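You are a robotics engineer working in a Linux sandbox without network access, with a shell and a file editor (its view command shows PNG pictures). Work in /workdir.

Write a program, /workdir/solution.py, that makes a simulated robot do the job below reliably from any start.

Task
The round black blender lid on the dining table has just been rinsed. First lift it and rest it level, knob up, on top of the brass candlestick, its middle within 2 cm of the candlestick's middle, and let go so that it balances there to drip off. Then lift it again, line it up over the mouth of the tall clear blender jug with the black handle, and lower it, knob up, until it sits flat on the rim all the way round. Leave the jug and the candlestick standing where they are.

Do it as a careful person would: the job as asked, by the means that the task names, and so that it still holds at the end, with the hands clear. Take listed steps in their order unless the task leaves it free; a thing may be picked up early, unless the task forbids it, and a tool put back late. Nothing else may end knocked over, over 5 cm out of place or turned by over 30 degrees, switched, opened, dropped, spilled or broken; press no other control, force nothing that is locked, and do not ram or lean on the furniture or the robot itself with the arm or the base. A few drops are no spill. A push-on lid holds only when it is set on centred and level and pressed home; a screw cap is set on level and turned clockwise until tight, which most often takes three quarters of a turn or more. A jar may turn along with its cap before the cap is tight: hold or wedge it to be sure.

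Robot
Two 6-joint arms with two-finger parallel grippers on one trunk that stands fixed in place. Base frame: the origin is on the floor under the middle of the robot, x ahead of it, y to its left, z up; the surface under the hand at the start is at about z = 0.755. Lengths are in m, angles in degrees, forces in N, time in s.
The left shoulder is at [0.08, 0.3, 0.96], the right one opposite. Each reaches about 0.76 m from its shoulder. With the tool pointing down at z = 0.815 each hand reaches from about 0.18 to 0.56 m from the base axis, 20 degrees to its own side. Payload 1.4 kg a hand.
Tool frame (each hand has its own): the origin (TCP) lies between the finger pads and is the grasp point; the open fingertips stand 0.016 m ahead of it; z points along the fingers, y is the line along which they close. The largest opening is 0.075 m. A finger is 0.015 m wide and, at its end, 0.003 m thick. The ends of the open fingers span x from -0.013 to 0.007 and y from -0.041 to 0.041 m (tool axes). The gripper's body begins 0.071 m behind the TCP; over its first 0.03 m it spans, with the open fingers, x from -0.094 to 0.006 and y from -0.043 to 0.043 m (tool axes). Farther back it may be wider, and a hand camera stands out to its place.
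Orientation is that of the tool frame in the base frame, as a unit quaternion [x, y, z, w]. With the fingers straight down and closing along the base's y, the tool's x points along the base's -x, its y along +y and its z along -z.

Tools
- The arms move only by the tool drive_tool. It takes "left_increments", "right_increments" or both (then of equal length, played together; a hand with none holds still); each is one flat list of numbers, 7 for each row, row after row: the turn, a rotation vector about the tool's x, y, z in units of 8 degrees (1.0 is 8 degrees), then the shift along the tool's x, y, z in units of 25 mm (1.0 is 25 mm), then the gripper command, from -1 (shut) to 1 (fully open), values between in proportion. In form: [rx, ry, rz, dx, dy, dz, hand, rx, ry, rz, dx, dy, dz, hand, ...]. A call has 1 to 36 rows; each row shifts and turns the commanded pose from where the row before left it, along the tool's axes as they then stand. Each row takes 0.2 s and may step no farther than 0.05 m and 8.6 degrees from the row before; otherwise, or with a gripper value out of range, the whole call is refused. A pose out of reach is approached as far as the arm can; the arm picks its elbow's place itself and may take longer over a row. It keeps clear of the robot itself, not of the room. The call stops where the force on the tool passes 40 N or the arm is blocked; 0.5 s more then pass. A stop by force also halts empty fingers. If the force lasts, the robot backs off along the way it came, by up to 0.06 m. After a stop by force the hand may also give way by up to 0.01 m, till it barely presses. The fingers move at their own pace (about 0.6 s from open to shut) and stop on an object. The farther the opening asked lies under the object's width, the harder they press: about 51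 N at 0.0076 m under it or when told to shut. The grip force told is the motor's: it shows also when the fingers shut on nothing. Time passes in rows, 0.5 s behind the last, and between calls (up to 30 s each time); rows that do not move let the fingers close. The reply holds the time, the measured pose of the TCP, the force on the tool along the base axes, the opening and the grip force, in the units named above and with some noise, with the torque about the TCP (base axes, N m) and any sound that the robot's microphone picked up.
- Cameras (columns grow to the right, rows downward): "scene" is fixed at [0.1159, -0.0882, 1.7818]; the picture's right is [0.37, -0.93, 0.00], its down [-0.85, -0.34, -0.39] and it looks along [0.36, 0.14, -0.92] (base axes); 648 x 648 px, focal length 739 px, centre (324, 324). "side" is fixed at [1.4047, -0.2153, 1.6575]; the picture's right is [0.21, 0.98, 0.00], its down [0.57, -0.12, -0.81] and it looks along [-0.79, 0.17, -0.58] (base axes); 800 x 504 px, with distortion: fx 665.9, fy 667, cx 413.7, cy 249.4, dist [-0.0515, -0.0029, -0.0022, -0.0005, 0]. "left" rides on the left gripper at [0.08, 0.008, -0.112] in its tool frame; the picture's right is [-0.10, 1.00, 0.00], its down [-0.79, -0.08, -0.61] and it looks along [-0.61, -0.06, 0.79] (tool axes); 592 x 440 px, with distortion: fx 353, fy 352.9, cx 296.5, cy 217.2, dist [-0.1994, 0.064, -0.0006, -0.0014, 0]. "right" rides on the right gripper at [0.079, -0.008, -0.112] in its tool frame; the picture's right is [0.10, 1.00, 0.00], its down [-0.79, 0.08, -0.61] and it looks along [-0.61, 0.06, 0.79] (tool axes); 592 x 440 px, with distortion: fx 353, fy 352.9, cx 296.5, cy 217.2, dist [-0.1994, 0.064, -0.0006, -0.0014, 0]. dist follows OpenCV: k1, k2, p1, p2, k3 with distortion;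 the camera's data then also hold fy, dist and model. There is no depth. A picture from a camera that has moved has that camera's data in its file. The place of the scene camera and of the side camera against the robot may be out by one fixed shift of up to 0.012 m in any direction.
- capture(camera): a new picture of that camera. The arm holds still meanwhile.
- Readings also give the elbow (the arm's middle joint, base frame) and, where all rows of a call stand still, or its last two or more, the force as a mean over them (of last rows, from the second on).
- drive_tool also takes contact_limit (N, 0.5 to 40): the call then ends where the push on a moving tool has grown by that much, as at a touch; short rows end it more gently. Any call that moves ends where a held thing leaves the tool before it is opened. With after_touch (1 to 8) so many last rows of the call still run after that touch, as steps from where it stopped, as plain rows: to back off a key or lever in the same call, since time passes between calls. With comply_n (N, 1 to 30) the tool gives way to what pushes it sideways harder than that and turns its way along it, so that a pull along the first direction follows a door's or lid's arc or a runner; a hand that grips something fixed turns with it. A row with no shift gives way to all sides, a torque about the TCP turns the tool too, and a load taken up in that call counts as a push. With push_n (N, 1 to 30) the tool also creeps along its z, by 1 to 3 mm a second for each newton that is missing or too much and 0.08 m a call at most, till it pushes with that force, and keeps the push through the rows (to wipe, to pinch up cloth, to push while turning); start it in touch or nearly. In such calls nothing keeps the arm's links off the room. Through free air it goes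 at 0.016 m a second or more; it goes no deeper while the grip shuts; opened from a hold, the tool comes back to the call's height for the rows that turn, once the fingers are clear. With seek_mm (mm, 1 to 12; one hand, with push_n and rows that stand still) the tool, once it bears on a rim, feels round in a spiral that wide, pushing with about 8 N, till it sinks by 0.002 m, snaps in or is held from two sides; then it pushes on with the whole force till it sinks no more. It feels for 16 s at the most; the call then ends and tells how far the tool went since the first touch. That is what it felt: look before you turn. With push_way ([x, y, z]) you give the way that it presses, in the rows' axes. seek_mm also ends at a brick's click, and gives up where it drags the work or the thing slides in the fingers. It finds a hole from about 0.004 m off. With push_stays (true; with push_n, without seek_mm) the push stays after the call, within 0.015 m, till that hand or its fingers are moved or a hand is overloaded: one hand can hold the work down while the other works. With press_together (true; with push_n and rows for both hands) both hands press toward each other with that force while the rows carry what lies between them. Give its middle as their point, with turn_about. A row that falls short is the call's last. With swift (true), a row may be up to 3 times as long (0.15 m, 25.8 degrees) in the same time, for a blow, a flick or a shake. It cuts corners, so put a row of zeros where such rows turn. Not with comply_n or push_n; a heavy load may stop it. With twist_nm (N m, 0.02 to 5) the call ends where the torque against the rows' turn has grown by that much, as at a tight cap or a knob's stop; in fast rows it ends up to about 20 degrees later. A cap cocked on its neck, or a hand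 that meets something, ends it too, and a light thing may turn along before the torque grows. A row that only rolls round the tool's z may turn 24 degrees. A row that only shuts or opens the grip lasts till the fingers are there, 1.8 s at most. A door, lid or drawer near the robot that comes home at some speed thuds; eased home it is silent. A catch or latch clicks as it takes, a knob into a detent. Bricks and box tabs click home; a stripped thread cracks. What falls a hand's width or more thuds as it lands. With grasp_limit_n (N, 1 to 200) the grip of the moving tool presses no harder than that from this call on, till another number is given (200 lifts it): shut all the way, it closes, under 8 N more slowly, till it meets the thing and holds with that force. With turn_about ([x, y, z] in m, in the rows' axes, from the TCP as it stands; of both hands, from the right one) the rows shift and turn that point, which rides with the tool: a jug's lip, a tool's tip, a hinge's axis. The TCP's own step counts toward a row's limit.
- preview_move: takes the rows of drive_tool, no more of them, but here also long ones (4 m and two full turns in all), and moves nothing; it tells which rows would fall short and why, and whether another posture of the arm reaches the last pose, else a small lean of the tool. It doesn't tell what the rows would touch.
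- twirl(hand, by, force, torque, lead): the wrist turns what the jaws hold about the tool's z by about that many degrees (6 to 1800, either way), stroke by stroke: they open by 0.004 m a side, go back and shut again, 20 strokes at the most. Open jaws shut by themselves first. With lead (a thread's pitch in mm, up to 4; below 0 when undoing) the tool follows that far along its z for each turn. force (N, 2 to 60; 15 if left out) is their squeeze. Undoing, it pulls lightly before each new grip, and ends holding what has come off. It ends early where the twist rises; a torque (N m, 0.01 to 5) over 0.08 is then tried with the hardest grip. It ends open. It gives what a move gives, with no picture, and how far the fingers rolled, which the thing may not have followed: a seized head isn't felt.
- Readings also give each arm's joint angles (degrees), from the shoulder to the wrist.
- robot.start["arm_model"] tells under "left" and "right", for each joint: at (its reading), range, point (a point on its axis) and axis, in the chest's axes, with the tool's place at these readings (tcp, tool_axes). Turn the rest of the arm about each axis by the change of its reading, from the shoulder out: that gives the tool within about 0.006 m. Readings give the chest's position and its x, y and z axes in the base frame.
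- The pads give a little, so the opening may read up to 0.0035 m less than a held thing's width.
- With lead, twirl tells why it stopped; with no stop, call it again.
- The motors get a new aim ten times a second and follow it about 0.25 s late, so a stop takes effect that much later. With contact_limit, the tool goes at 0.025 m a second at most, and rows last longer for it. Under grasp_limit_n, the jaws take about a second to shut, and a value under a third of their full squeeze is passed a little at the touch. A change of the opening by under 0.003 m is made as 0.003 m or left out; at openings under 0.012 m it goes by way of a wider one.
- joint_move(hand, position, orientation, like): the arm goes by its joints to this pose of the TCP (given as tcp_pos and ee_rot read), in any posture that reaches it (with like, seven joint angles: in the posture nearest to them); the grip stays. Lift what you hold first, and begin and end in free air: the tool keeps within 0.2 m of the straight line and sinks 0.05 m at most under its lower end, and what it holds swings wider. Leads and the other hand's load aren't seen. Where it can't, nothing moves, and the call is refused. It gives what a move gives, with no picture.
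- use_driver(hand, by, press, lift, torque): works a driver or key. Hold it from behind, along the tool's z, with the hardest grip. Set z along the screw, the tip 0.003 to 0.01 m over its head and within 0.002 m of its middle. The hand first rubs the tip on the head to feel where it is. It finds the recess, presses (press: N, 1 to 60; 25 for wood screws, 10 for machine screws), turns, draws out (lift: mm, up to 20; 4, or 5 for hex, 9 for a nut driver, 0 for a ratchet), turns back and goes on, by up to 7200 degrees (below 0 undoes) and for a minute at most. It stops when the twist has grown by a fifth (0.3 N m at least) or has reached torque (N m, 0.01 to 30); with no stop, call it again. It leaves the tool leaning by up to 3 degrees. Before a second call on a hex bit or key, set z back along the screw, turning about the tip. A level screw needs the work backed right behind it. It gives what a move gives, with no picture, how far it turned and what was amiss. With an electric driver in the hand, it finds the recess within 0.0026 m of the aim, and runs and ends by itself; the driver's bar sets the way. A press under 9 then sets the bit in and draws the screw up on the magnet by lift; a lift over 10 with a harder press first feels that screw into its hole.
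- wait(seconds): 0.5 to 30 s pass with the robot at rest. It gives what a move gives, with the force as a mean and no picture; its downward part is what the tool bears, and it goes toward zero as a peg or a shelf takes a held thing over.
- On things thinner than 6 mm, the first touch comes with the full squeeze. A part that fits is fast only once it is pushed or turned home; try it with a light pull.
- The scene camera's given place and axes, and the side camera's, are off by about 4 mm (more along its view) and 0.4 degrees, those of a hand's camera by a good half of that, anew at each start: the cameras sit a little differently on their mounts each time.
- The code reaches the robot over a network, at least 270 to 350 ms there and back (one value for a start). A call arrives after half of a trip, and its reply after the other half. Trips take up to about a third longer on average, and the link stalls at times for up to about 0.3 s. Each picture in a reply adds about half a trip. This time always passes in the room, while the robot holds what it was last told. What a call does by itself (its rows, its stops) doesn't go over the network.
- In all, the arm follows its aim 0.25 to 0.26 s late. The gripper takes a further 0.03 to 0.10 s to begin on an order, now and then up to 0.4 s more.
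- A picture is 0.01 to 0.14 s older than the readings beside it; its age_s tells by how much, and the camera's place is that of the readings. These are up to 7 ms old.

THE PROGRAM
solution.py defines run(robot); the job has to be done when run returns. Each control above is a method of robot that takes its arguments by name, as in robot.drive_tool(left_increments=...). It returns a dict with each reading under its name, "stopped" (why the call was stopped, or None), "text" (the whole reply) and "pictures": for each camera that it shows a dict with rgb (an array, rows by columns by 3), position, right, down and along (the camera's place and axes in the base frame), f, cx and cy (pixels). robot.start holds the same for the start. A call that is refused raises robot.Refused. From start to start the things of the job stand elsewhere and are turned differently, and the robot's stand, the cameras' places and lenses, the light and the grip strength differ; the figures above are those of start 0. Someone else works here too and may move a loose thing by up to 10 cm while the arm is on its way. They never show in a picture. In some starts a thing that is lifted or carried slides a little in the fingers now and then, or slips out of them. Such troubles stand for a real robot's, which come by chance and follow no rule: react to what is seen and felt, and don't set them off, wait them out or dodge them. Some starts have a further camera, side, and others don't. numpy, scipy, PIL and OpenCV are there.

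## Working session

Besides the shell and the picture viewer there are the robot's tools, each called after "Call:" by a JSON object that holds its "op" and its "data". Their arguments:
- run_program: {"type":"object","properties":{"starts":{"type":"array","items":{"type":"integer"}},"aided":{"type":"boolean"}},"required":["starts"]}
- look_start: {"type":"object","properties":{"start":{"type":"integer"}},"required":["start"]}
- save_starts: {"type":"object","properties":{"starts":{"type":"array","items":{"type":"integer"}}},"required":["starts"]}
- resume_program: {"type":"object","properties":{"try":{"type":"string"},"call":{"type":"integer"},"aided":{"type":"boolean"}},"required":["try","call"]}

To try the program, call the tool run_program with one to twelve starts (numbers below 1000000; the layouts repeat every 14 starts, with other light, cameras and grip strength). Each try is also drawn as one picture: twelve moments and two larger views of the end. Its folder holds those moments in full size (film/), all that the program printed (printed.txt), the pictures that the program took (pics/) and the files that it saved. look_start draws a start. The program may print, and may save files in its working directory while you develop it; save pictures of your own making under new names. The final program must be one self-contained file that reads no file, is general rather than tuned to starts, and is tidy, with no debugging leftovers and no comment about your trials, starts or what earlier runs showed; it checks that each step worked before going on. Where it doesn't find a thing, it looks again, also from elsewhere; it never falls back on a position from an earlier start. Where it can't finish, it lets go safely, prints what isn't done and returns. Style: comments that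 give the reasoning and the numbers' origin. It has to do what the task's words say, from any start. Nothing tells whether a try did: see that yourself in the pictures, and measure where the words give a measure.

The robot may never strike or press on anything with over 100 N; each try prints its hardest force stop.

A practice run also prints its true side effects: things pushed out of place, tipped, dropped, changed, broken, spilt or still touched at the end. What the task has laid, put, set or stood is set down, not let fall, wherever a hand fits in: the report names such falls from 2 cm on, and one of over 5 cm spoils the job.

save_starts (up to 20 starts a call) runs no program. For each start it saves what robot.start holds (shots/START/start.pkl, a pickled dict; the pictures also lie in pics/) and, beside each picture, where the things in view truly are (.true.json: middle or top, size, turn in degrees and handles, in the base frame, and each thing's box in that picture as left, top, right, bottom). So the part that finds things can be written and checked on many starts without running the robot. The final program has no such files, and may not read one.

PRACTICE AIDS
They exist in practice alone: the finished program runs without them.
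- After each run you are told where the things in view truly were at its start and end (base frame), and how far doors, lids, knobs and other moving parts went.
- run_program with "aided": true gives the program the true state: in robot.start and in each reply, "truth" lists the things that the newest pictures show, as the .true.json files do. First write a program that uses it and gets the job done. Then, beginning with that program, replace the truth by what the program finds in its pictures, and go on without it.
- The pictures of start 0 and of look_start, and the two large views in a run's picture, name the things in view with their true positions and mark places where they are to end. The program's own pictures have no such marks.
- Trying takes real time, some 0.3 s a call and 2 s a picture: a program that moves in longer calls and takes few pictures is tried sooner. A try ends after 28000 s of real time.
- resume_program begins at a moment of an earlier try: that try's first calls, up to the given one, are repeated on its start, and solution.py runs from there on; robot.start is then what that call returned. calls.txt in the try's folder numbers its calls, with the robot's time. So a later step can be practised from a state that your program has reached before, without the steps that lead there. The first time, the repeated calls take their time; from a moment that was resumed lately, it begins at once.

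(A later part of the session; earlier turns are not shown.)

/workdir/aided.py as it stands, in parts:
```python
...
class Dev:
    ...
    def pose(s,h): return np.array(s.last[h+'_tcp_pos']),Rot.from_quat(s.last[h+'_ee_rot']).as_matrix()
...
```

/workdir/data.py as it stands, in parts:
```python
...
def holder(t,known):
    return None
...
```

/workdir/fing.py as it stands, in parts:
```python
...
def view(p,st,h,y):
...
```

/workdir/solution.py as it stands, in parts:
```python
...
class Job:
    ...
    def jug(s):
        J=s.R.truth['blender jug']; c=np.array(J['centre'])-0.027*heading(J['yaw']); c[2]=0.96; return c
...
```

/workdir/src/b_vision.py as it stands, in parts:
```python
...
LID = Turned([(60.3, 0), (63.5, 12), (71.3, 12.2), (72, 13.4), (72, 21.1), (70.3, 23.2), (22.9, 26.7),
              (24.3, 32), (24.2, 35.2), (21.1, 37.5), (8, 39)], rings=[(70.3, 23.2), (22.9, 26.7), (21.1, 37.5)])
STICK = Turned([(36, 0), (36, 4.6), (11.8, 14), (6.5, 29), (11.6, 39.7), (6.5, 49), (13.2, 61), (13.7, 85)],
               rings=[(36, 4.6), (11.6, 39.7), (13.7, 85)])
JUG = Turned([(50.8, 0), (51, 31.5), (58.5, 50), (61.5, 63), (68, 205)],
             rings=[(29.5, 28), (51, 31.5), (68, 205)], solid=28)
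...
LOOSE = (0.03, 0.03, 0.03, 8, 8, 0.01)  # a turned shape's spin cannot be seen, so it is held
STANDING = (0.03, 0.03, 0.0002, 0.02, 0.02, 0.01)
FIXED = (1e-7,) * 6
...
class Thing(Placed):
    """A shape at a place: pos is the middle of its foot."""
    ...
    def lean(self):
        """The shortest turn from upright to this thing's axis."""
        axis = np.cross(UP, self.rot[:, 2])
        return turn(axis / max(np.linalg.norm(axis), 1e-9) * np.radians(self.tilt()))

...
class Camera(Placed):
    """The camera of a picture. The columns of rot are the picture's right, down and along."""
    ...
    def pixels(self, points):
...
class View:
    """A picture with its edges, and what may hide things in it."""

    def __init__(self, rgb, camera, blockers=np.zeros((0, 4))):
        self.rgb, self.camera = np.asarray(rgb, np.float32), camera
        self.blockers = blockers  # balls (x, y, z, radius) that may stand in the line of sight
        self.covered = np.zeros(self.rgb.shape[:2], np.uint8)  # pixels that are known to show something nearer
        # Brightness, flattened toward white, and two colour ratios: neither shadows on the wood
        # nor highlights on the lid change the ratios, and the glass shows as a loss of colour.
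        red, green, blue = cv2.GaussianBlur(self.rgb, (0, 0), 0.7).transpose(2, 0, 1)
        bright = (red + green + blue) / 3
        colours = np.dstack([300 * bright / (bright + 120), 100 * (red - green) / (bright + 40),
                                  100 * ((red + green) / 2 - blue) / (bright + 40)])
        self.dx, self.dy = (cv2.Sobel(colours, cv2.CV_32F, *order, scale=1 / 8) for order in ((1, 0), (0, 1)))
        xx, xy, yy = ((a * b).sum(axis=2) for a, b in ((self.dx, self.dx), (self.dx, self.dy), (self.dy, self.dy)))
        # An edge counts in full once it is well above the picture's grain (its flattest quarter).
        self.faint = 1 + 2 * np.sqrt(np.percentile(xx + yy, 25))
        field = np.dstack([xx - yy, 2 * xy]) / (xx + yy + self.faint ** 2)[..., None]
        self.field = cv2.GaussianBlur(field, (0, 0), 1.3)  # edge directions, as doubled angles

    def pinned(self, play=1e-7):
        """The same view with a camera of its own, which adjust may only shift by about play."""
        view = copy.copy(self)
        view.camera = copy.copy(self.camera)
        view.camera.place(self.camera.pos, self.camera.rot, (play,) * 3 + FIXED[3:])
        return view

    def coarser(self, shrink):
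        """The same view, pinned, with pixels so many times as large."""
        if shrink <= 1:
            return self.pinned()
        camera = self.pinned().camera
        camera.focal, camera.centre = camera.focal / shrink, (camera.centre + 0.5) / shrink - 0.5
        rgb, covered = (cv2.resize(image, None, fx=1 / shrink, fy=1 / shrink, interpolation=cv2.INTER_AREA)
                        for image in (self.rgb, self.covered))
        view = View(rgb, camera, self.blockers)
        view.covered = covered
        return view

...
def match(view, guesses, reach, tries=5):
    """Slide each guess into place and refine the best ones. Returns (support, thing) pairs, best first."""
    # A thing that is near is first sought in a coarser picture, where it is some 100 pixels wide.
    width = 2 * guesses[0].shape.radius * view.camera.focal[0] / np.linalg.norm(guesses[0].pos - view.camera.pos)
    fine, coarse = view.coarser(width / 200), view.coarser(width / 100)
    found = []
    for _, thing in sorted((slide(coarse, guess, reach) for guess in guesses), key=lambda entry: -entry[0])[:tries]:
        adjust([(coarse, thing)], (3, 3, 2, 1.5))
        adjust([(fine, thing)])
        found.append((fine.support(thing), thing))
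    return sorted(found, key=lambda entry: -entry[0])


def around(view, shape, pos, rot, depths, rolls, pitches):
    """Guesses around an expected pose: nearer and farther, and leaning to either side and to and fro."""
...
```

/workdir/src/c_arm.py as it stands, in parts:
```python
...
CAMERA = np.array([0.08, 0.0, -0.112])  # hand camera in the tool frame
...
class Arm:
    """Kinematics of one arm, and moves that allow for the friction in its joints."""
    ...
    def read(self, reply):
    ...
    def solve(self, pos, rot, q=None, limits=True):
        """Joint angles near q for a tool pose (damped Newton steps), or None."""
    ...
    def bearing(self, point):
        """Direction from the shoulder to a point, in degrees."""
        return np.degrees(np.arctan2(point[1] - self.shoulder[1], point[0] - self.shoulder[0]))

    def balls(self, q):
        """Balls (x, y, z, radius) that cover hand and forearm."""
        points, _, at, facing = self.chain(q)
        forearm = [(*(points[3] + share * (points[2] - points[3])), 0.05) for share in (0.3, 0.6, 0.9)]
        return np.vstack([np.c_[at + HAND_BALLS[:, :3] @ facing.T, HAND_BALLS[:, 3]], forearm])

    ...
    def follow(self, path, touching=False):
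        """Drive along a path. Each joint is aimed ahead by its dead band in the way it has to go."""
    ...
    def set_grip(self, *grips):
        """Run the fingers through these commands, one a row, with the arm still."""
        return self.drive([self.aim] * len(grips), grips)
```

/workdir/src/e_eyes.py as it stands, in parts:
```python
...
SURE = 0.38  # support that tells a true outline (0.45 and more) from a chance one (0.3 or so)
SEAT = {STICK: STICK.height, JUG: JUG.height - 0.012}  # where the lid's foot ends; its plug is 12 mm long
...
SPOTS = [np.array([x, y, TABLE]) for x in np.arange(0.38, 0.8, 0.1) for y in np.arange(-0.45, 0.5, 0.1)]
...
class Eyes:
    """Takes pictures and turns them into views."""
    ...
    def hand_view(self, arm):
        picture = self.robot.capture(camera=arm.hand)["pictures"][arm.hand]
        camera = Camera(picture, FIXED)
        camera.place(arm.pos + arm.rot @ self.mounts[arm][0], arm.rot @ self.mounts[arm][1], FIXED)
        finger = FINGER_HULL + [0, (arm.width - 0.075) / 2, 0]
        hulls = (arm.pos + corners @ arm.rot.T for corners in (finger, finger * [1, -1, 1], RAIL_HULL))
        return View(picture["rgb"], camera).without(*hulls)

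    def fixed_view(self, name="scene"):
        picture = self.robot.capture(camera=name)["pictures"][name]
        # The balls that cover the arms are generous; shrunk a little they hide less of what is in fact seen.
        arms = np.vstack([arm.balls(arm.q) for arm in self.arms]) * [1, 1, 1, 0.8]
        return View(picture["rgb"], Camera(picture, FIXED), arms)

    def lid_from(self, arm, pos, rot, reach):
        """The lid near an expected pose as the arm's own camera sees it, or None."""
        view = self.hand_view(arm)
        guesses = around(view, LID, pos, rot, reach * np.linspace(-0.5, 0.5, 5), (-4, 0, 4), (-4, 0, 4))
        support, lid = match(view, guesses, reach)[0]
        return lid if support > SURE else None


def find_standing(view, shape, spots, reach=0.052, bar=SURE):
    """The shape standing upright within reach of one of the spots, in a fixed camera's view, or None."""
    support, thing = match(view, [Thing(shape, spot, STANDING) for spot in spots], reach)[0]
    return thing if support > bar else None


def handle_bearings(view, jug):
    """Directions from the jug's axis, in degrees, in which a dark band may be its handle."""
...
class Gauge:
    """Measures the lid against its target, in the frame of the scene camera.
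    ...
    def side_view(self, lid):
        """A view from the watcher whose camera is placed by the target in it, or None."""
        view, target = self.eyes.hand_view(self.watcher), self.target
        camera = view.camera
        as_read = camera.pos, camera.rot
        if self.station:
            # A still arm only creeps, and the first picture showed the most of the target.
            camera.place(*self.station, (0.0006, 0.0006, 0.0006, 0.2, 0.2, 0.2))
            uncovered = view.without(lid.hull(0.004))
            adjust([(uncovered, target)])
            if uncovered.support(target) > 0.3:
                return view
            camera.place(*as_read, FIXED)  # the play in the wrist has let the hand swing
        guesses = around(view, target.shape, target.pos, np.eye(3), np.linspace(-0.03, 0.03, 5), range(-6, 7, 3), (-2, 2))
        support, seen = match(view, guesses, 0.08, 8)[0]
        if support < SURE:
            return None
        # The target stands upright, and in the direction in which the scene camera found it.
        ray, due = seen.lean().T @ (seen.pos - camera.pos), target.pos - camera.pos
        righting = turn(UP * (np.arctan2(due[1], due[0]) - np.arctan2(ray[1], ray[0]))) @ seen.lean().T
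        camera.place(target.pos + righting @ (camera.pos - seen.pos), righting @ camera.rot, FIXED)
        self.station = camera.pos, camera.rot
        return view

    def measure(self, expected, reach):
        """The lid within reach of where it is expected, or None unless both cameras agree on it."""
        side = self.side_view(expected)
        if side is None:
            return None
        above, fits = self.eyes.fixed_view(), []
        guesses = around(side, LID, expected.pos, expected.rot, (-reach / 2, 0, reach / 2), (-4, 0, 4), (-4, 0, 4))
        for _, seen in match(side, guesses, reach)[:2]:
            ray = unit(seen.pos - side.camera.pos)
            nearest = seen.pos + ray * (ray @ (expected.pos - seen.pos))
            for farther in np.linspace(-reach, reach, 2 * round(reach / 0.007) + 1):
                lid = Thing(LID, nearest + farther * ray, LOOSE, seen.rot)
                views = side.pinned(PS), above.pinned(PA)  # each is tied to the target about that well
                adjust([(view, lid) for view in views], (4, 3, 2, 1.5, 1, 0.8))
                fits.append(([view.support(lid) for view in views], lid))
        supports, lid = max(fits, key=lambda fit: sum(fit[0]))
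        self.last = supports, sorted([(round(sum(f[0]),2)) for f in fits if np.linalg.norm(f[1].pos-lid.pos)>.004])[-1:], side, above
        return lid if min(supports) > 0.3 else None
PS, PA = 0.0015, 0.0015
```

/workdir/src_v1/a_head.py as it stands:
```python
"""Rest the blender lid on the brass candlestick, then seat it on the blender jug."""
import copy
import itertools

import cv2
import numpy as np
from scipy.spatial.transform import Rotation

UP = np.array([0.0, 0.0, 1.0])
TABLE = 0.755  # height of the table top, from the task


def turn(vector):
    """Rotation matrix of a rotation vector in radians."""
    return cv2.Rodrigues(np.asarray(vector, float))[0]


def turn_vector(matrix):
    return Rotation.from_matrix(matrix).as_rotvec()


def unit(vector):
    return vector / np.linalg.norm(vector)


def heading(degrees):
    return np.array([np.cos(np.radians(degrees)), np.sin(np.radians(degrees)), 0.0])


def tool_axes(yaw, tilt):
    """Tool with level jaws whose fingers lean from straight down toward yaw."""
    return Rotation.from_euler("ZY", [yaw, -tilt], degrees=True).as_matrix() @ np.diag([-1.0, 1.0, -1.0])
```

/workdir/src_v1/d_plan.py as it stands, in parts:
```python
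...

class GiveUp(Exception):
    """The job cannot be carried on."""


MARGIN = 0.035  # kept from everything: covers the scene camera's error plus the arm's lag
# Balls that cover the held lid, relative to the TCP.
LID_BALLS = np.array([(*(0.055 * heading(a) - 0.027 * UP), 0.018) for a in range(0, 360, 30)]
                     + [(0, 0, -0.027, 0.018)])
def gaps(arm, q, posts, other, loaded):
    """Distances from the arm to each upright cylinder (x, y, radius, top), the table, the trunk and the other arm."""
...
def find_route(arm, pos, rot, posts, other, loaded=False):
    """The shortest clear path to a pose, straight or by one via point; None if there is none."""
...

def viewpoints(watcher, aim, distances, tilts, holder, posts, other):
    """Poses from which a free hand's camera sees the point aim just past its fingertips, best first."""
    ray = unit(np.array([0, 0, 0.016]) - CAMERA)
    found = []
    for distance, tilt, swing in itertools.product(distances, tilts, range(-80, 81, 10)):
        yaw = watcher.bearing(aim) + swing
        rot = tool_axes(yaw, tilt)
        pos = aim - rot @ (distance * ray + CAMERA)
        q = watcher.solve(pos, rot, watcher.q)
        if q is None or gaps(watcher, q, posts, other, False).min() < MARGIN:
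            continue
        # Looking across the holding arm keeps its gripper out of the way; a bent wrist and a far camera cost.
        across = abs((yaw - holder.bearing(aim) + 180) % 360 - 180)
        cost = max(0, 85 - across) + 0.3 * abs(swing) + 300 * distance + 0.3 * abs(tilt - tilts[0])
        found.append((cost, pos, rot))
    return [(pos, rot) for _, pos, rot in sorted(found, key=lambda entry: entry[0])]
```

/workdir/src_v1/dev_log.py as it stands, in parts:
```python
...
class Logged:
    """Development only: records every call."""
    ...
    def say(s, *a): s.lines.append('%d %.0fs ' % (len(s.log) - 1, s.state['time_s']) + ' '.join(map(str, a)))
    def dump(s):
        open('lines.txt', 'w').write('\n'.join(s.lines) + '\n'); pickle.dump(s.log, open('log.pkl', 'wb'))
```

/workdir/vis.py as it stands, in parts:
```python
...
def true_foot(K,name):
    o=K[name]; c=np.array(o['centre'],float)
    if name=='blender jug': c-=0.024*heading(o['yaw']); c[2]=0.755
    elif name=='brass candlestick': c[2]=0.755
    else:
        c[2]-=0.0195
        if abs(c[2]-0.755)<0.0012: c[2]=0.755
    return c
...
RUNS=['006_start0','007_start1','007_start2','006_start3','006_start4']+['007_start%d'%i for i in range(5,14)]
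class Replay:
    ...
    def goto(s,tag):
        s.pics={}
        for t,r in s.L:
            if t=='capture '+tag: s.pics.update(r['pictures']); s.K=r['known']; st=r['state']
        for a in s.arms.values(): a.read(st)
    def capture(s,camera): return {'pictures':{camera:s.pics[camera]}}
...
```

View /workdir/m0.png

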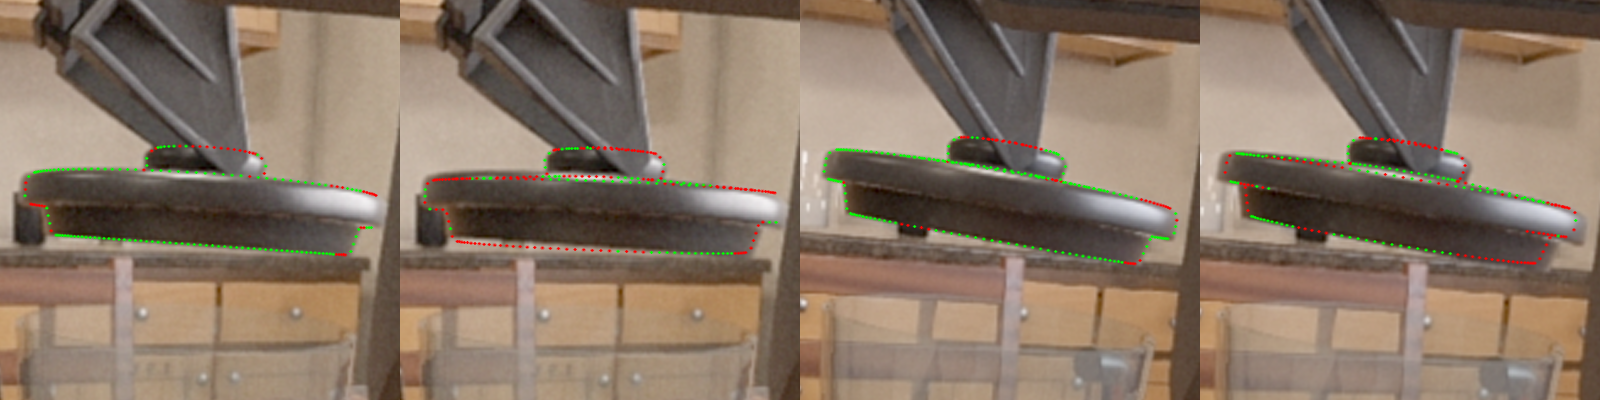

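```bash
cd /workdir && python - <<'E'
p='src/e_eyes.py'; s=open(p).read()
old=s[s.index("        guesses = around(side, LID"):s.index("            ray = unit(seen.pos - side")]
s=s.replace(old,'''        guesses = around(side, LID, expected.pos, expected.rot, (-reach / 2, 0, reach / 2), (-5, -2.5, 0, 2.5, 5), (-3, 3))
        for _, seen in match(side, guesses, reach, 15)[:2]:
''')
open(p,'w').write(s)
p='src/b_vision.py'; s=open(p).read()
s=s.replace('''    return sorted(found, key=lambda entry: -entry[0])
''','''    found.sort(key=lambda entry: -entry[0])
    at = view.camera.pixels(np.array([thing.pos for _, thing in found]))
    return [entry for i, entry in enumerate(found) if (np.linalg.norm(at[:i] - at[i], axis=1) > 3).all()]
''').replace("Returns (support, thing) pairs, best first.","Returns distinct (support, thing) pairs, best first.")
open(p,'w').write(s)
E
sed -i 's/out.append(.%.2f %.2f %s %s t%.1f\/%d.%(\*sup,alt,/out.append("%.2f %.2f %s %s t%.1f\/%d"%(*sup,np.array(alt),/' t18.py
export OMP_NUM_THREADS=1; (python t18.py jug 0 C > o0.txt 2>&1 & python t18.py jug 1 A > o1.txt 2>&1; wait); cat o0.txt o1.txt
```

```text
0  0.51 0.55 [0.88] [-1.7  0.9  0.9] t3.7/3 | 0.55 0.57 [0.98] [-2.6  0.6  1.5] t3.9/4 | 0.57 0.62 [] [-2.3 -1.1  3.1] t1.4/0 0.7s
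1  0.51 0.53 [0.67] [ 1.5 -1.5  0.1] t1.4/1 | 0.55 0.54 [0.64] [ 1.2 -0.8  0.4] t1.9/1 | 0.62 0.51 [] [ 0.9 -1.5  2.3] t0.7/0 0.7s
2  0.47 0.54 [0.93] [-3.9  1.2  2.4] t2.2/1 | 0.50 0.61 [1.07] [-0.6  0.9 -0.6] t2.7/2 | 0.57 0.60 [] [-3.6  0.2  3.1] t0.8/0 0.7s
3  0.53 0.64 [0.82] [0.1 1.1 2. ] t1.1/2 | 0.50 0.67 [1.03] [0.5 2.6 2.7] t2.5/3 | 0.65 0.59 [] [-1.1  2.7  4.9] t0.8/0 0.7s
4  0.54 0.53 [1.07] [ 0.8 -1.2 -0.3] t1.6/1 | 0.53 0.59 [] [ 1.6 -0.6 -0. ] t2.0/1 | 0.60 0.48 [] [ 3.5 -1.7 -0. ] t0.6/0 0.7s
5  0.44 0.58 [0.99] [ 1.  -2.7  0.1] t1.2/3 | 0.50 0.56 [0.9] [-1.5 -1.5  0.7] t1.9/3 | 0.59 0.59 [] [-0.3 -0.6  1.4] t1.1/0 0.9s
6  0.53 0.51 [0.8] [-0.3 -0.9 -0.4] t4.3/4 | 0.51 0.55 [0.66] [-0.7 -0.6 -0.2] t5.3/5 | 0.62 0.46 [0.63] [-1.3 -2.5  0.1] t0.3/0 0.7s
7  0.69 0.54 [0.95] [ 2.1 -1.1 -0.5] t1.0/1 | 0.52 0.54 [0.9] [ 1.1 -0.8 -0.1] t1.1/0 | 0.60 0.63 [0.64] [ 0.2 -0.7  3. ] t1.2/0 0.9s
8  NONE [0.41 0.29] | 0.53 0.47 [0.78] [-1.4  0.2 -0.3] t3.8/4 | 0.60 0.51 [] [0.  0.  2.2] t0.8/0 0.9s
9  0.76 0.54 [1.] [ 2.8  2.9 -0.7] t1.4/1 | 0.52 0.53 [0.94] [-3.2  0.9  6.9] t3.9/1 | 0.61 0.63 [1.22] [-9.  -0.  11.1] t1.3/0 0.9s
10 0.62 0.57 [0.86] [ 1.3 -2.5  0.3] t2.2/2 | 0.53 0.63 [1.02] [ 1.8 -2.1  1.3] t2.1/2 | 0.61 0.55 [0.94] [ 0.6 -1.5  2.8] t0.6/0 0.9s
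11 0.66 0.50 [1.11] [-4.7  1.3 -0.5] t0.9/1 | 0.53 0.52 [0.97] [-4.   1.7  0.1] t1.4/1 | 0.63 0.58 [1.05] [-3.4  1.7  3.4] t0.6/0 0.9s
12 0.62 0.40 [0.88] [ 1.2 -0.1  0.5] t3.1/3 | 0.54 0.40 [0.85] [-0.7 -0.   0.2] t4.1/3 | 0.66 0.50 [1.] [-1.7 -1.2  4.9] t0.7/0 1.0s
13 0.66 0.49 [1.01] [-2.6 -0.4 -0.5] t4.7/4 | 0.54 0.50 [0.94] [-3.2 -0.2 -1.3] t4.6/4 | 0.61 0.53 [1.01] [-2.6 -2.6  1. ] t1.0/0 0.9s
[-0.63 -0.56  0.5 ] [2.38 1.44 2.34]
0  0.52 0.54 [0.86] [-2.8  1.6  1.1] t3.7/3 | 0.54 0.56 [0.96] [-3.3  1.2  1.3] t3.9/4 | 0.55 0.60 [] [-2.5 -0.6  3.1] t1.6/0 0.7s
1  0.51 0.52 [0.66] [ 0.1  0.4 -0.6] t1.8/1 | 0.54 0.49 [0.66] [ 0.6  1.2 -0.6] t2.2/1 | 0.63 0.45 [] [-0.6 -0.3  1.3] t0.8/0 0.7s
2  0.46 0.54 [0.97] [-3.2  1.1  2.6] t2.2/1 | 0.50 0.62 [1.06] [ 0.3  1.  -0.6] t2.7/2 | 0.56 0.58 [] [-2.9  0.1  3.5] t0.8/0 0.7s
3  0.52 0.62 [0.82] [-0.1  0.6  2.4] t1.0/2 | 0.49 0.64 [0.99] [0.4 2.1 3.2] t2.5/3 | 0.64 0.54 [] [-1.1  2.5  5.4] t0.8/0 0.7s
4  0.54 0.56 [1.07] [-0.  -0.1 -0.3] t1.6/1 | 0.53 0.59 [] [0.8 0.2 0. ] t2.0/1 | 0.60 0.48 [] [ 2.8 -0.8  0.1] t0.6/0 0.7s
5  0.44 0.58 [0.98] [-0.1 -1.3  0.1] t1.2/3 | 0.50 0.56 [0.91] [-2.5 -0.2  0.7] t1.9/3 | 0.58 0.59 [] [-1.1  0.7  1.7] t1.2/0 0.9s
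6  0.53 0.53 [0.82] [-1.2 -0.5 -0.1] t4.3/4 | 0.52 0.57 [0.75] [-1.7 -0.2  0.2] t5.3/5 | 0.61 0.45 [0.65] [-1.6 -2.2  1.1] t0.5/0 0.7s
7  0.69 0.54 [0.95] [ 1.3 -1.2 -0.7] t1.1/1 | 0.52 0.59 [0.89] [ 0.2 -0.9  0.5] t1.2/0 | 0.61 0.64 [] [-0.4 -0.8  2.3] t1.1/0 0.7s
8  0.45 0.41 [0.73] [ 0.9  3.9 -2.6] t5.3/4 | 0.53 0.46 [0.82] [-1.6  0.6 -0.5] t3.9/4 | 0.60 0.52 [] [-0.1  0.4  2. ] t0.8/0 0.7s
9  0.76 0.53 [1.] [3.6 3.1 0.4] t1.4/1 | 0.53 0.52 [0.94] [-1.9  0.9  7. ] t3.8/1 | 0.61 0.62 [1.21] [-7.8  0.2 11.3] t1.3/0 0.9s
10 0.62 0.58 [0.89] [ 0.9 -1.2  0.1] t2.2/2 | 0.54 0.65 [0.99] [ 1.4 -1.1  0.9] t2.1/2 | 0.62 0.60 [1.] [0.2 0.2 3.2] t0.6/0 0.9s
11 0.66 0.48 [1.04] [-2.5  0.2 -0.7] t1.0/1 | 0.53 0.48 [0.95] [-2.   0.7 -0.1] t1.5/1 | 0.63 0.50 [0.99] [0.8 0.5 2.5] t0.6/0 0.9s
12 0.62 0.46 [0.89] [ 1.4 -0.3  0. ] t3.1/3 | 0.54 0.47 [0.88] [-0.3 -0.1  0. ] t4.2/3 | 0.66 0.60 [1.09] [-1.3 -1.   6.3] t0.6/0 0.9s
13 0.66 0.50 [1.01] [-1.1 -0.2 -0.8] t4.8/4 | 0.54 0.48 [0.88] [-1.8  0.  -1.5] t4.7/4 | 0.56 0.46 [1.02] [ 3.5 -3.1 -1.8] t1.8/0 0.9s
[-0.36  0.1   0.43] [2.01 1.28 2.56]
```

```bash
cd /workdir && python - <<'E'
p='src/e_eyes.py'; s=open(p).read()
old=s[s.index('    def fixed_view('):s.index('    def lid_from(')]
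s=s.replace(old,'''    def fixed_view(self, name="scene"):
        picture = self.robot.capture(camera=name)["pictures"][name]
        return View(picture["rgb"], Camera(picture, FIXED))

''')
s=s.replace('''        above, fits = self.eyes.fixed_view(), []
''','''        above, fits = self.eyes.fixed_view(), []
        # The balls that cover the arms are generous; shrunk a little they hide less of what is in fact seen.
        above.blockers = np.vstack([arm.balls(arm.q) for arm in self.eyes.arms]) * [1, 1, 1, 0.8]
''')
s=s.replace("side.pinned(PS), above.pinned(PA)","side.pinned(0.0015), above.pinned(0.0015)").replace("PS, PA = 0.0015, 0.0015\n","")
s=s.replace("""        self.last = supports, sorted([(round(sum(f[0]),2)) for f in fits if np.linalg.norm(f[1].pos-lid.pos)>.004])[-1:], side, above
""","""        self.last = supports, sorted([(round(sum(f[0]),2)) for f in fits if np.linalg.norm(f[1].pos-lid.pos)>.004])[-1:], side, above, lid  #DEV
""")
s=s.replace('''        support, lid = match(view, guesses, reach)[0]
''','''        support, lid = match(view, guesses, reach, 8)[0]
        self.last = support, view, lid  #DEV
''')
s=s.replace('''    support, thing = match(view, [Thing(shape, spot, STANDING) for spot in spots], reach)[0]
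''','''    support, thing = match(view, [Thing(shape, spot, STANDING) for spot in spots], reach)[0]
    find_standing.last = support, thing  #DEV
''')
s=s.replace('''        support, seen = match(view, guesses, 0.08, 8)[0]
''','''        support, seen = match(view, guesses, 0.08, 8)[0]
        self.found = support  #DEV
''')
open(p,'w').write(s)
p='src/b_vision.py'; s=open(p).read()
s=s.replace('''    def __init__(self, rgb, camera, blockers=np.zeros((0, 4))):''','''    def __init__(self, rgb, camera):''')
s=s.replace("self.blockers = blockers  #","self.blockers = np.zeros((0, 4))  #")
s=s.replace('''        view = View(rgb, camera, self.blockers)
        view.covered = covered
''','''        view = View(rgb, camera)
        view.blockers, view.covered = self.blockers, covered
''')
open(p,'w').write(s)
p='src/d_plan.py'; s=open(p).read()
s=s.replace('''class GiveUp(Exception):
    """The job cannot be carried on."""


''','')
old=s[s.index('def viewpoints('):]
s=s.replace(old,'''def grasp_height(tilt):
    """Height of the TCP over the lid's foot when fingers that lean by tilt degrees take the knob.

    The lid's top is 23 mm high where the open fingertips come down; their corner lies 16 mm
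    ahead of the TCP and 7 mm beside it. They stay 4 mm clear, which leaves 8 mm of knob between the pads.
    """
    return 0.0275 + 0.016 * np.cos(np.radians(tilt)) + 0.007 * np.sin(np.radians(tilt))


BEHIND = 0.006  # the TCP stays this far short of the lid's axis, so that the leaning tips meet the knob's middle
HOVER = 0.045  # the lid arrives this far over its target: the arm's readings may be 15 mm off


def grasp_pose(foot, yaw, tilt):
    return foot + grasp_height(tilt) * UP - BEHIND * heading(yaw), tool_axes(yaw, tilt)


def standoff(yaw, tilt):
    """From the grasp back to where the hand's camera sees the whole lid below its fingers."""
    return -0.09 * heading(yaw) + (0.03 + 0.09 * np.tan(np.radians(max(0, 55 - tilt)))) * UP


def free_yaw(arm, foot, tilt, margin, posts, other):
    """A direction from which the arm can take or leave the lid at foot with margin to spare, or None."""
    for swing in (0, -15, 15, -30, 30, -45, 45):
        yaw = arm.bearing(foot) + swing
        pos, rot = grasp_pose(foot, yaw, tilt)
        farther = margin * heading(arm.bearing(foot))
        for offset in (farther + HOVER * UP, farther, -farther, standoff(yaw, tilt)):
            q = arm.solve(pos + offset, rot)
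            if q is None:
                break
            *beside, table, trunk, other_arm = gaps(arm, q, posts, other, False)
            if min(table, trunk) < 0.02 or min(*beside, other_arm) < 0.01:
                break
        else:
            return yaw
    return None


def viewpoints(watcher, aim, distances, tilts, holder, posts, other):
    """Poses (yaw, pos, rot) from which a free hand's camera sees the point aim just past its fingertips, best first."""
    ray = unit(np.array([0, 0, 0.016]) - CAMERA)
    holder_yaw = np.degrees(np.arctan2(holder.rot[1, 2], holder.rot[0, 2]))
    found = []
    for distance, tilt, swing in itertools.product(distances, tilts, range(-80, 81, 10)):
        yaw = watcher.bearing(aim) + swing
        rot = tool_axes(yaw, tilt)
        pos = aim - rot @ (distance * ray + CAMERA)
        q = watcher.solve(pos, rot, watcher.q)
        if q is None or gaps(watcher, q, posts, other, False).min() < MARGIN:
            continue
        # Looking across the holding arm keeps its gripper out of the way; a bent wrist and a far camera cost.
        across = abs((yaw - holder_yaw + 180) % 360 - 180)
        cost = max(0, 85 - across) + 0.3 * abs(swing) + 300 * distance + 0.3 * abs(tilt - tilts[0])
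        # So does anything tall that stands in the line of sight.
        before, aside = ((aim[:2] - posts[:, :2]) @ heading(yaw + angle)[:2] for angle in (0, 90))
        cost += 60 * ((before > 0.1) & (np.abs(aside) < posts[:, 2] + 0.04) & (posts[:, 3] > aim[2] - 0.03)).any()
        found.append((cost, yaw, pos, rot))
    return [entry[1:] for entry in sorted(found, key=lambda entry: entry[0])]
''')
open(p,'w').write(s)
E
cat > src/f_job.py <<'E'


# ---------------------------------------------------------------- the job

NAMES = {LID: "lid", STICK: "candlestick", JUG: "jug"}
# Per target: the height to look at, the camera's distances and the hand's tilts that show lid and target whole.
WATCH = {STICK: (0.895, (0.30, 0.34, 0.38), (45, 35)), JUG: (0.93, (0.36, 0.40, 0.44), (38, 46, 30))}
LOW = 0.008  # the lid is lined up this far over its target


class Setback(Exception):
    """A step did not work. The job goes on from a new look at the table."""


class Job:
    """Carries the lid from wherever it is found to its next place, until it sits on the jug."""

    def __init__(self, robot):
        self.robot = robot
        self.arms = [Arm(robot, "left"), Arm(robot, "right")]
        self.eyes = Eyes(robot, self.arms)
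        self.things = {}  # where each shape was last seen, in the scene camera's frame
        self.handle = []  # the directions in which the jug's handle may point
        self.under = None  # the shape that the lid rests on; None for the table
        self.shift = np.zeros(3)  # from the scene camera's frame to the arms' readings, learnt at each grasp
        self.reaching = None  # the arm whose fingers are at the lid
        self.taken = None  # while the lid is held: the tool's pose when it took it
        self.in_hand = None  # and the lid's pose in the tool frame
        self.used_yaws = {STICK: [], JUG: []}  # directions from which a line-up was watched before
        self.dripped = self.seated = False

    def run(self):
        """Do the job. Returns None, or the last thing that went wrong."""
        problem = None
        for _ in range(12):
            try:
                self.clear_hands()
                self.survey()
                self.dripped |= self.under is STICK
                self.seated &= self.under is JUG
                if self.seated:
                    return None
                self.move_lid()
            except Setback as setback:
                problem = str(setback)
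        return problem

    # ------------------------------------------------------------ where things are

    def survey(self):
        """Find the lid, on the table or on top of one of the other two, and then those."""
        view = self.eyes.fixed_view()
        tops = {shape: self.things[shape].pos + SEAT[shape] * UP for shape in SEAT if shape in self.things}
        lid = self.locate(view, LID, SPOTS + list(tops.values()))
        self.under = next((shape for shape, top in tops.items() if abs(lid.pos[2] - top[2]) < 0.01), None)
        for shape in SEAT:
            if shape is not self.under:  # the lid hides what it rests on
                self.locate(view, shape, SPOTS)

    def locate(self, view, shape, spots):
        thing = find_standing(view, shape, spots)
        if thing is None:
            for rough in self.look_elsewhere(shape, spots):
                # Seen from elsewhere, a fainter outline at that spot will do; the lid is seen again up close anyway.
                view = self.eyes.fixed_view()
                thing = find_standing(view, shape, [rough], 0.06, 0.28)
                if thing is None and shape is LID:
                    thing = Thing(LID, rough, STANDING)
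                if thing:
                    break
            else:
                raise Setback(f"the {NAMES[shape]} is not to be seen")
        self.note(view, thing)
        return thing

    def note(self, view, thing):
        self.things[thing.shape] = thing
        if thing.shape is JUG:
            self.handle = handle_bearings(view, thing)

    def look_elsewhere(self, shape, spots):
        """Yield rough places of a thing as the side camera, if there is one, and the raised hands see it."""
        if "side" in self.robot.start["pictures"]:
            thing = find_standing(self.eyes.fixed_view("side"), shape, spots)
            if thing:
                yield thing.pos
        for arm in self.arms:
            pos = np.array([0.30, 0.6 * arm.shoulder[1], 1.10])  # 0.1 m over the jug with its lid
            self.travel(arm, pos, tool_axes(arm.bearing([0.6, pos[1] / 2]), 15))
            view = self.eyes.hand_view(arm)
            self.rest(arm)
            guesses = [guess for spot in spots for guess in around(view, shape, spot, np.eye(3), (-0.05, 0, 0.05), [0], [0])]
            support, thing = match(view, guesses, 0.06, 12)[0]
            if support > SURE:
                rough = view.camera.pos + thing.lean().T @ (thing.pos - view.camera.pos)
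                yield np.r_[rough[:2], min(spots, key=lambda spot: np.linalg.norm(spot - rough))[2]]

    def moved(self, shapes):
        """Those of the shapes that the scene camera now finds at another place; their places are updated."""
        view, moved = self.eyes.fixed_view(), []
        for shape in shapes:
            old = self.things[shape]
            spots = [old.pos + [x, y, 0] for x, y in itertools.product((-0.08, 0, 0.08), repeat=2)]
            # An arm may hide the thing now, so only a clear sight of it elsewhere counts.
            new = find_standing(view, shape, spots, 0.042, max(0.45, view.support(old)))
            if new and np.linalg.norm(new.pos - old.pos) > 0.005:
                self.note(view, new)
                moved.append(shape)
        return moved

    def posts(self, *without):
        """Upright cylinders (x, y, radius, top) round the things on the table, in the arms' frame."""
        posts = [(*thing.pos[:2], shape.radius, thing.pos[2] + shape.height) for shape, thing in self.things.items()
                 if shape not in without and not (shape is LID and self.taken)]
        posts += [(*(self.things[JUG].pos + 0.098 * heading(bearing))[:2], 0.025, TABLE + 0.19) for bearing in self.handle]
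        return np.reshape(posts, (-1, 4)) + [*self.shift[:2], 0, 0]

    # ------------------------------------------------------------ moves

    def other(self, arm):
        return self.arms[arm is self.arms[0]]

    def other_balls(self, arm):
        """Balls that cover the other arm, and the lid if that holds it."""
        other = self.other(arm)
        lid = [LID_BALLS + [*other.pos, 0]] if self.taken and other is self.reaching else []
        return np.vstack([other.balls(other.q), *lid])

    def route(self, arm, pos, rot):
        return find_route(arm, pos, rot, self.posts(), self.other_balls(arm), bool(self.taken) and arm is self.reaching)

    def travel(self, arm, pos, rot):
        """Go to a pose round whatever is in the way."""
        self.go(arm, self.route(arm, pos, rot))

    def step(self, arm, pos, rot, touching=False):
        """Go a short way, straight and slowly."""
        self.go(arm, arm.path([(pos, rot)], 0.012), touching)

    @staticmethod
    def go(arm, path, touching=False):
        if path is None:
            raise Setback(f"the {arm.hand} arm has no clear way")
        stopped = arm.follow(path, touching)
        if stopped:
            raise Setback(f"the {arm.hand} arm was stopped: {stopped}")

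    def rest(self, arm):
        """Put an arm beside the table's near corner, where it hides nothing from the scene camera."""
        pos = np.array([0.27, 0.45 * np.sign(arm.shoulder[1]), 0.98])
        if np.linalg.norm(arm.pos - pos) > 0.03:
            self.travel(arm, pos, tool_axes(arm.bearing(pos), 30))

    def clear_hands(self):
        """Bring both hands to rest, empty. A lid that is still held goes back to where it was taken."""
        arm = self.reaching or self.arms[0]
        self.rest(self.other(arm))
        if self.taken and self.holds(arm):
            self.put_back(arm)
        if self.reaching:
            self.let_go(arm)
        self.rest(arm)

    # ------------------------------------------------------------ carrying the lid

    def move_lid(self):
        """Take the lid to the candlestick or, once it has rested there, to the jug."""
        # A lid that fell back on the table may be out of reach of any grasp that also serves for the jug.
        for shape in (JUG, STICK) if self.dripped else (STICK,):
            plan = shape is not self.under or shape is JUG
            plan = plan and self.plan(shape)
            if plan:
                break
        else:
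            raise Setback("no arm reaches both the lid and its next place")
        arm, tilt, take_yaw, leave_yaw = plan
        self.pick(arm, take_yaw, tilt)
        gauge = self.set_down(arm, self.things[shape], leave_yaw - take_yaw)
        self.let_go(arm)
        lid = gauge.measure(Thing(LID, gauge.target.pos + SEAT[shape] * UP, LOOSE), 0.014)
        self.things[LID] = Thing(LID, gauge.target.pos + SEAT[shape] * UP, STANDING)
        # A lid whose plug is caught on the rim leans by 5 degrees (12 mm in 130) or more.
        self.seated = shape is JUG and lid is not None and lid.tilt() < 2.5

    def plan(self, shape):
        """An arm, its tilt, and its directions at the lid and at the target; None if nothing fits.

        The tilt has to be the same at both ends to keep the lid level. More tilt gives more reach,
        but brings the hand's camera nearer to the table.
        """
        lid = self.things[LID].pos + self.shift
        top = self.things[shape].pos + self.shift + shape.height * UP
        arms = sorted(self.arms, key=lambda arm: np.linalg.norm(lid - arm.shoulder))
        for margin, tilt, arm in itertools.product((0.03, 0.02, 0.01), range(38, 76, 3), arms):
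            other = self.other_balls(arm)
            leave_yaw = free_yaw(arm, top, tilt, margin, self.posts(LID, shape), other)
            take_yaw = None if leave_yaw is None else free_yaw(arm, lid, tilt, margin, self.posts(LID, self.under), other)
            if take_yaw is not None:
                return arm, tilt, take_yaw, leave_yaw
        return None

    def pick(self, arm, yaw, tilt):
        """Steer the fingers round the knob by the hand's own camera, grip it and lift it."""
        foot = self.things[LID].pos + self.shift
        pos, rot = grasp_pose(foot, yaw, tilt)
        self.travel(arm, pos + standoff(yaw, tilt), rot)
        if self.moved([shape for shape in self.things if shape is not self.under]):
            raise Setback("something was moved")
        self.reaching = arm
        lid = self.eyes.lid_from(arm, foot, np.eye(3), 0.05)
        for _ in range(9):
            if lid is None:
                raise Setback("the lid is not where it was seen")
            # The wrist's play turns all that its camera sees. The lid lies level, so its lean tells by how much.
            up, righting = lid.rot[:, 2], lid.lean().T
            ahead = unit(np.cross(arm.rot[:, 1], up))
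            height = grasp_height(np.degrees(np.arccos(-arm.rot[:, 2] @ up)))
            way = righting @ (lid.pos + height * up - BEHIND * ahead - arm.pos)
            aside, above = np.linalg.norm(way[:2]), -way[2]
            if aside < 0.003 and -0.0025 < above < 0.003:
                break
            # Down by stages: 30 mm up the fingertips clear the knob, 10 mm up they are level with its top.
            stage = 0.03 if aside > 0.008 or above > 0.045 else 0.01 if aside > 0.003 or above > 0.018 else 0
            roll = np.clip(arm.rot[:, 1] @ up, -0.1, 0.1) if stage else 0
            rot = turn(-roll * ahead) @ (arm.rot if stage else rot)
            way += stage * UP
            self.step(arm, arm.pos + way, tool_like(rot, tilt), touching=not stage)
            lid = self.eyes.lid_from(arm, lid.pos + way - lid.lean() @ way, lid.rot, 0.018)
        else:
            raise Setback("the fingers do not settle round the knob")
        foot = arm.pos + righting @ (lid.pos - arm.pos)
        if np.linalg.norm(foot - self.things[LID].pos) < 0.04:
            self.shift = foot - self.things[LID].pos
        arm.set_grip(0.6, 0.4, 0.2, -1, -1)  # slowly up to the knob, then the full squeeze
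        self.taken = arm.pos, arm.rot
        self.in_hand = arm.rot.T @ (lid.pos - arm.pos), arm.rot.T @ lid.rot
        self.hold = arm.pos - foot
        if arm.width < 0.04:
            raise Setback("the fingers missed the knob")
        self.step(arm, arm.pos + 0.04 * UP, arm.rot)
        if not self.holds(arm):
            raise Setback("the lid did not come up with the hand")

    def holds(self, arm):
        """Whether the knob (49 mm) is between the fingers and the hand's camera sees the lid there."""
        lid = 0.04 < arm.width < 0.06 and self.eyes.lid_from(
            arm, arm.pos + arm.rot @ self.in_hand[0], arm.rot @ self.in_hand[1], 0.015)
        if lid:
            self.in_hand = arm.rot.T @ (lid.pos - arm.pos), arm.rot.T @ lid.rot
        return bool(lid)

    def set_down(self, arm, target, swing):
        """Carry the lid over its target and lower it home under the free hand's eye. Returns the gauge."""
        top, about = target.pos + target.shape.height * UP, turn(np.radians(swing) * UP)
        self.hold = about @ self.hold
        hover = top + self.shift + HOVER * UP + self.hold, about @ self.taken[1]
        self.travel(arm, *hover)
        aim = top.copy()
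        for _ in range(4):
            if not self.holds(arm):
                raise Setback("the lid slipped out of the fingers")
            gauge = self.watch(arm, target)
            lid = self.line_up(arm, gauge, aim)
            lid = lid and self.lower(arm, gauge, lid, aim)
            if lid is True:
                return gauge
            self.step(arm, np.r_[arm.pos[:2], hover[0][2]], arm.rot)
        raise Setback(f"the lid does not go home on the {NAMES[target.shape]}")

    def watch(self, holder, target):
        """Bring the free hand to where it sees lid and target from the side, by choice from a new direction."""
        watcher, (height, distances, tilts) = self.other(holder), WATCH[target.shape]
        aim, used = np.r_[(target.pos + self.shift)[:2], height], self.used_yaws[target.shape]
        poses = viewpoints(watcher, aim, distances, tilts, holder, self.posts(), self.other_balls(watcher))
        poses.sort(key=lambda pose: sum(abs(pose[0] - yaw) < 15 for yaw in used))
        for yaw, pos, rot in poses[:8]:
            path = self.route(watcher, pos, rot)
            if path:
                used.append(yaw)
                self.go(watcher, path)
                return Gauge(self.eyes, watcher, target)
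        raise Setback(f"the free hand cannot get a view of the {NAMES[target.shape]}")

    def shift_lid(self, arm, lid, goal, level=False, touching=False):
        """Move the held lid's foot to goal, levelling it if asked. Returns where it should now be."""
        righting = lid.lean().T if level else np.eye(3)
        pos = arm.pos + goal - lid.pos + righting @ self.hold - self.hold
        self.step(arm, pos, righting @ arm.rot, touching)
        return Thing(LID, goal + arm.pos - pos, LOOSE, righting @ lid.rot)

    def line_up(self, arm, gauge, aim):
        """Bring the lid level and just over the point aim. Returns it as last measured, or None if sight is lost."""
        lid = gauge.measure(Thing(LID, aim + HOVER * UP, LOOSE), 0.03)
        for done in range(12):
            if lid is None:
                break
            aside, gap = np.linalg.norm((lid.pos - aim)[:2]), lid.pos[2] - aim[2]
            # The plug has 4 mm of play in the mouth; the arm's smallest steps scatter by about 1 mm.
            if gap < LOW + 0.004 and aside < 0.001 + 0.0002 * done and lid.tilt() < 1.5 + 0.15 * done:
                return lid
            least = LOW if aside < 0.006 and lid.tilt() < 4 else 0.02
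            expected = self.shift_lid(arm, lid, aim + max(least, gap - 0.02) * UP, level=lid.tilt() > 1)
            lid = gauge.measure(expected, 0.014)
        return None

    def lower(self, arm, gauge, lid, aim):
        """Lower the lid until it bears on its target. Returns True, or None if it stays high."""
        seat = gauge.target.pos[2] + SEAT[gauge.target.shape]
        for _ in range(4):
            # The last step aims 2 mm too deep; the soft arm then just hands the weight over.
            due = max(seat - 0.002, lid.pos[2] - 0.015)
            expected = self.shift_lid(arm, lid, np.r_[aim[:2], due], touching=True)
            expected.pos[2] = max(expected.pos[2], seat)
            lid = gauge.measure(expected, 0.014)
            if lid is None:
                break
            highest = lid.pos[2] + 0.06 * np.sin(np.radians(lid.tilt()))  # of the plug's lower edge
            if due < seat and highest < seat + 0.007:
                return True
            if highest > due + 0.008:
                break
        return None

    def put_back(self, arm):
        pos, rot = self.taken
        self.moved([shape for shape in SEAT])
        self.travel(arm, pos + 0.04 * UP, rot)
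        for height in (0.02, 0.008, -0.001):
            self.step(arm, pos + height * UP, rot, touching=height < 0)

    def let_go(self, arm):
        """Open the fingers slowly, lift them off the knob and draw them back."""
        self.taken = self.reaching = None
        if arm.grip < 1:
            arm.set_grip(0.2, 0.4, 0.6, 0.8, 1, 1)
        back = -unit(arm.rot[:, 2] * [1, 1, 0])
        self.step(arm, arm.pos + 0.028 * UP + 0.005 * back, arm.rot)
        path = self.route(arm, arm.pos + 0.015 * UP + 0.10 * back, arm.rot)
        if path:
            self.go(arm, path)


def tool_like(rot, tilt):
    return rot


def run(robot):
    job = Job(robot)
    try:
        problem = job.run()
    except robot.Refused as refusal:
        problem = f"a call was refused: {refusal}"
    if not job.seated:
        print("Not done:", problem)
E
cat > src/z_dev.py <<'E'


# ---- development only
import time as _t
TN={LID:'blender lid',STICK:'brass candlestick',JUG:'blender jug'}
FAULT=set()
def _foot(R,sh):
    o=R.truth.get(TN[sh])
    if o is None: return np.full(3,np.nan)
    c=np.array(o['centre'],float)
    if sh is JUG: c-=0.024*heading(o['yaw']); c[2]=0.755
    elif sh is STICK: c[2]=0.755
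    else: c[2]-=0.0195
    return c
def _mm(v): return np.round(np.array(v)*1000,1).tolist()
def _wrap(cls,name,after,before=None):
    f=getattr(cls,name)
    def g(s,*a,**k):
        if before: before(s,*a,**k)
        r=f(s,*a,**k); after(s,r,*a,**k); return r
    setattr(cls,name,g)
_run=run
def run(robot):
    R=Logged(robot); tl=lambda:R.truth.get('blender lid',{}).get('tilt')
    def lf(s,r,arm,pos,rot,reach):
        sup,v,l=s.last; up=l.rot[:,2]; fw=unit(np.cross(arm.rot[:,1],up)); d=arm.pos-l.pos
        R.log[-1][1]['fit']=[(v.camera,[(LID,l.pos,l.rot)])]
        R.say('own',arm.hand,'%.2f'%sup,'tcp',_mm([d@fw,d@np.cross(up,fw),d@up]),'th %.1f roll %.1f'%(np.degrees(np.arccos(-arm.rot[:,2]@up)),np.degrees(arm.rot[:,1]@up)),'dev',_mm(l.pos-pos),'w',arm.width,'true',_foot(R,LID).round(3).tolist(),tl())
    _wrap(Eyes,'lid_from',lf)
    def gm(s,r,ex,reach):
        if s.last is None: R.say('gauge: no target',s.found); return
        sup,alt,side,above,l=s.last; T=s.target; top=T.shape.height*UP; d=_foot(R,LID)-_foot(R,T.shape)
        R.log[-2][1]['fit']=[(side.camera,[(LID,l.pos,l.rot),(T.shape,T.pos,T.rot)])]; R.log[-1][1]['fit']=[(above.camera,[(LID,l.pos,l.rot)])]
        R.say('gauge','%.2f %.2f'%tuple(sup),[float(a) for a in alt],'new %.2f'%s.found if s.found else '','est',_mm(l.pos-T.pos-top),'t%.1f'%l.tilt(),np.degrees(l.rot[:2,2]).round(1).tolist(),'dev',_mm(l.pos-ex.pos),'| err',_mm(l.pos-T.pos-d),'t',tl())
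    def gb(s,*a): s.last=None; s.found=0
    _wrap(Gauge,'measure',gm,gb)
    _wrap(Job,'note',lambda s,r,v,t:R.say('note',NAMES[t.shape],'%.2f'%v.support(t),t.pos.round(3).tolist(),'err',_mm(t.pos-_foot(R,t.shape)),list(map(int,s.handle)) if t.shape is JUG else ''))
    _wrap(Job,'plan',lambda s,r,sh:R.say('PLAN',NAMES[sh],r and (r[0].hand,r[1],round(r[2]),round(r[3]),round(r[2]-r[0].bearing(s.things[LID].pos)),round(r[3]-r[0].bearing(s.things[sh].pos)))))
    def mv(tag): return lambda s,r,arm,pos,rot,*a,**k:R.say(tag,arm.hand,'err',_mm(arm.pos-pos),np.degrees(turn_vector(arm.rot@rot.T)).round(1).tolist(),'F',R.state[arm.hand+'_ft_force'])
    _wrap(Job,'step',mv('  step')); _wrap(Job,'travel',mv('  travel'))
    _wrap(Job,'pick',lambda s,r,*a:R.say('PICKED shift',_mm(s.shift)))
    _wrap(Job,'watch',lambda s,r,h,t:R.say('WATCH',r.watcher.hand,r.watcher.pos.round(3).tolist(),np.round(s.used_yaws[t.shape]).tolist()))
    _wrap(Job,'let_go',lambda s,r,*a:R.say('LET GO'))
    _wrap(Job,'put_back',lambda s,r,*a:R.say('PUT BACK'))
    def sv(s,r):
        R.say('SURVEY under',s.under and NAMES[s.under])
        if s.under and R.truth: print('on',NAMES[s.under],_mm(_foot(R,LID)-_foot(R,s.under)),tl())
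    _wrap(Job,'survey',sv)
    def sb(s,m): Exception.__init__(s,m); R.say('SETBACK',m); print('setback %d %.0fs'%(len(R.log)-1,R.state['time_s']),m[:110])
    Setback.__init__=sb
    faults(R)
    try: _run(R)
    finally:
        for t,r in R.log:
            if 'fit' in r: r['fit']=[(dict(pos=c.pos,rot=c.rot),[(NAMES[a],p,q) for a,p,q in T]) for c,T in r['fit']]
        R.dump()
def faults(R): pass
E
cat > build.sh <<'E'
#!/bin/bash
# build.sh dev [fault file] | final
cd /workdir/src
if [ "$1" = dev ]; then cat a_head.py b_vision.py c_arm.py d_plan.py e_eyes.py f_job.py dev_log.py z_dev.py $2 > ../solution.py
else cat a_head.py b_vision.py c_arm.py d_plan.py e_eyes.py f_job.py | grep -v '#DEV$' > ../solution.py; fi
python -m py_compile ../solution.py && wc -l ../solution.py
E
chmod +x build.sh; ./build.sh dev
cat > t20.py <<'E'
import sys; exec(open('/workdir/build_src.py').read()) if False else None
from vis import *
N2=NAMES; exec(open('/workdir/src/f_job.py').read()); JN=NAMES; NAMES=N2
for run in RUNS:
    R=Replay(run); J=Job(R); R.arms={a.hand:a for a in J.arms}; R.goto('survey'); t0=time.time()
    J.survey(); t1=time.time(); p=J.plan(STICK); t2=time.time()
    R.goto('after stick'); J.survey(); u=J.under; q=J.plan(JUG); t3=time.time()
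    R.goto('after jug'); J.survey()
    f=lambda r:r and (r[0].hand,r[1],round(r[2]),round(r[3]))
    print(run,f(p),f(q),JN.get(u),JN.get(J.under),list(map(int,J.handle)),'%.1f %.1f %.1f'%(t1-t0,t2-t1,t3-t2))
E
python t20.py
```

```text
1195 ../solution.py
006_start0 ('left', 50, -48, -6) ('left', 41, -5, -26) candlestick jug [292, 296] 0.7 0.3 0.6
007_start1 ('left', 41, -49, -41) ('left', 38, -25, -20) candlestick jug [84] 0.7 0.1 0.6
007_start2 ('right', 38, 22, 52) ('left', 50, -39, -18) candlestick jug [132] 0.8 0.0 0.9
006_start3 ('right', 38, 11, 45) ('left', 71, -49, -26) candlestick jug [92, 96] 0.8 0.0 1.4
006_start4 ('left', 38, -51, -14) ('left', 62, -43, -23) candlestick jug [84, 88] 0.8 0.0 1.2
007_start5 ('right', 38, 12, 42) ('left', 62, -29, -25) candlestick jug [308] 0.8 0.0 1.1
007_start6 ('right', 38, 10, 50) ('left', 53, -25, -30) candlestick jug [352, 356] 0.9 0.0 1.0
007_start7 ('right', 38, 19, 40) ('left', 44, -41, -13) candlestick jug [40, 44] 0.8 0.0 0.8
007_start8 ('right', 38, 9, 50) ('left', 53, -48, -21) candlestick jug [168, 172] 0.9 0.0 1.0
007_start9 ('right', 44, 15, 48) ('left', 56, -19, -6) candlestick jug [80] 0.7 0.1 1.0
007_start10 ('left', 50, -37, -11) ('left', 62, -11, -16) candlestick jug [96] 0.7 0.3 1.1
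007_start11 ('right', 44, 19, 59) ('left', 38, -29, -8) candlestick jug [24, 28] 0.7 0.2 0.6
007_start12 ('right', 38, 19, 48) ('left', 56, -26, -15) candlestick jug [168] 1.0 0.0 1.2
007_start13 ('right', 50, 16, 54) ('left', 47, -13, -11) candlestick jug [28, 32] 0.9 0.3 0.9
```

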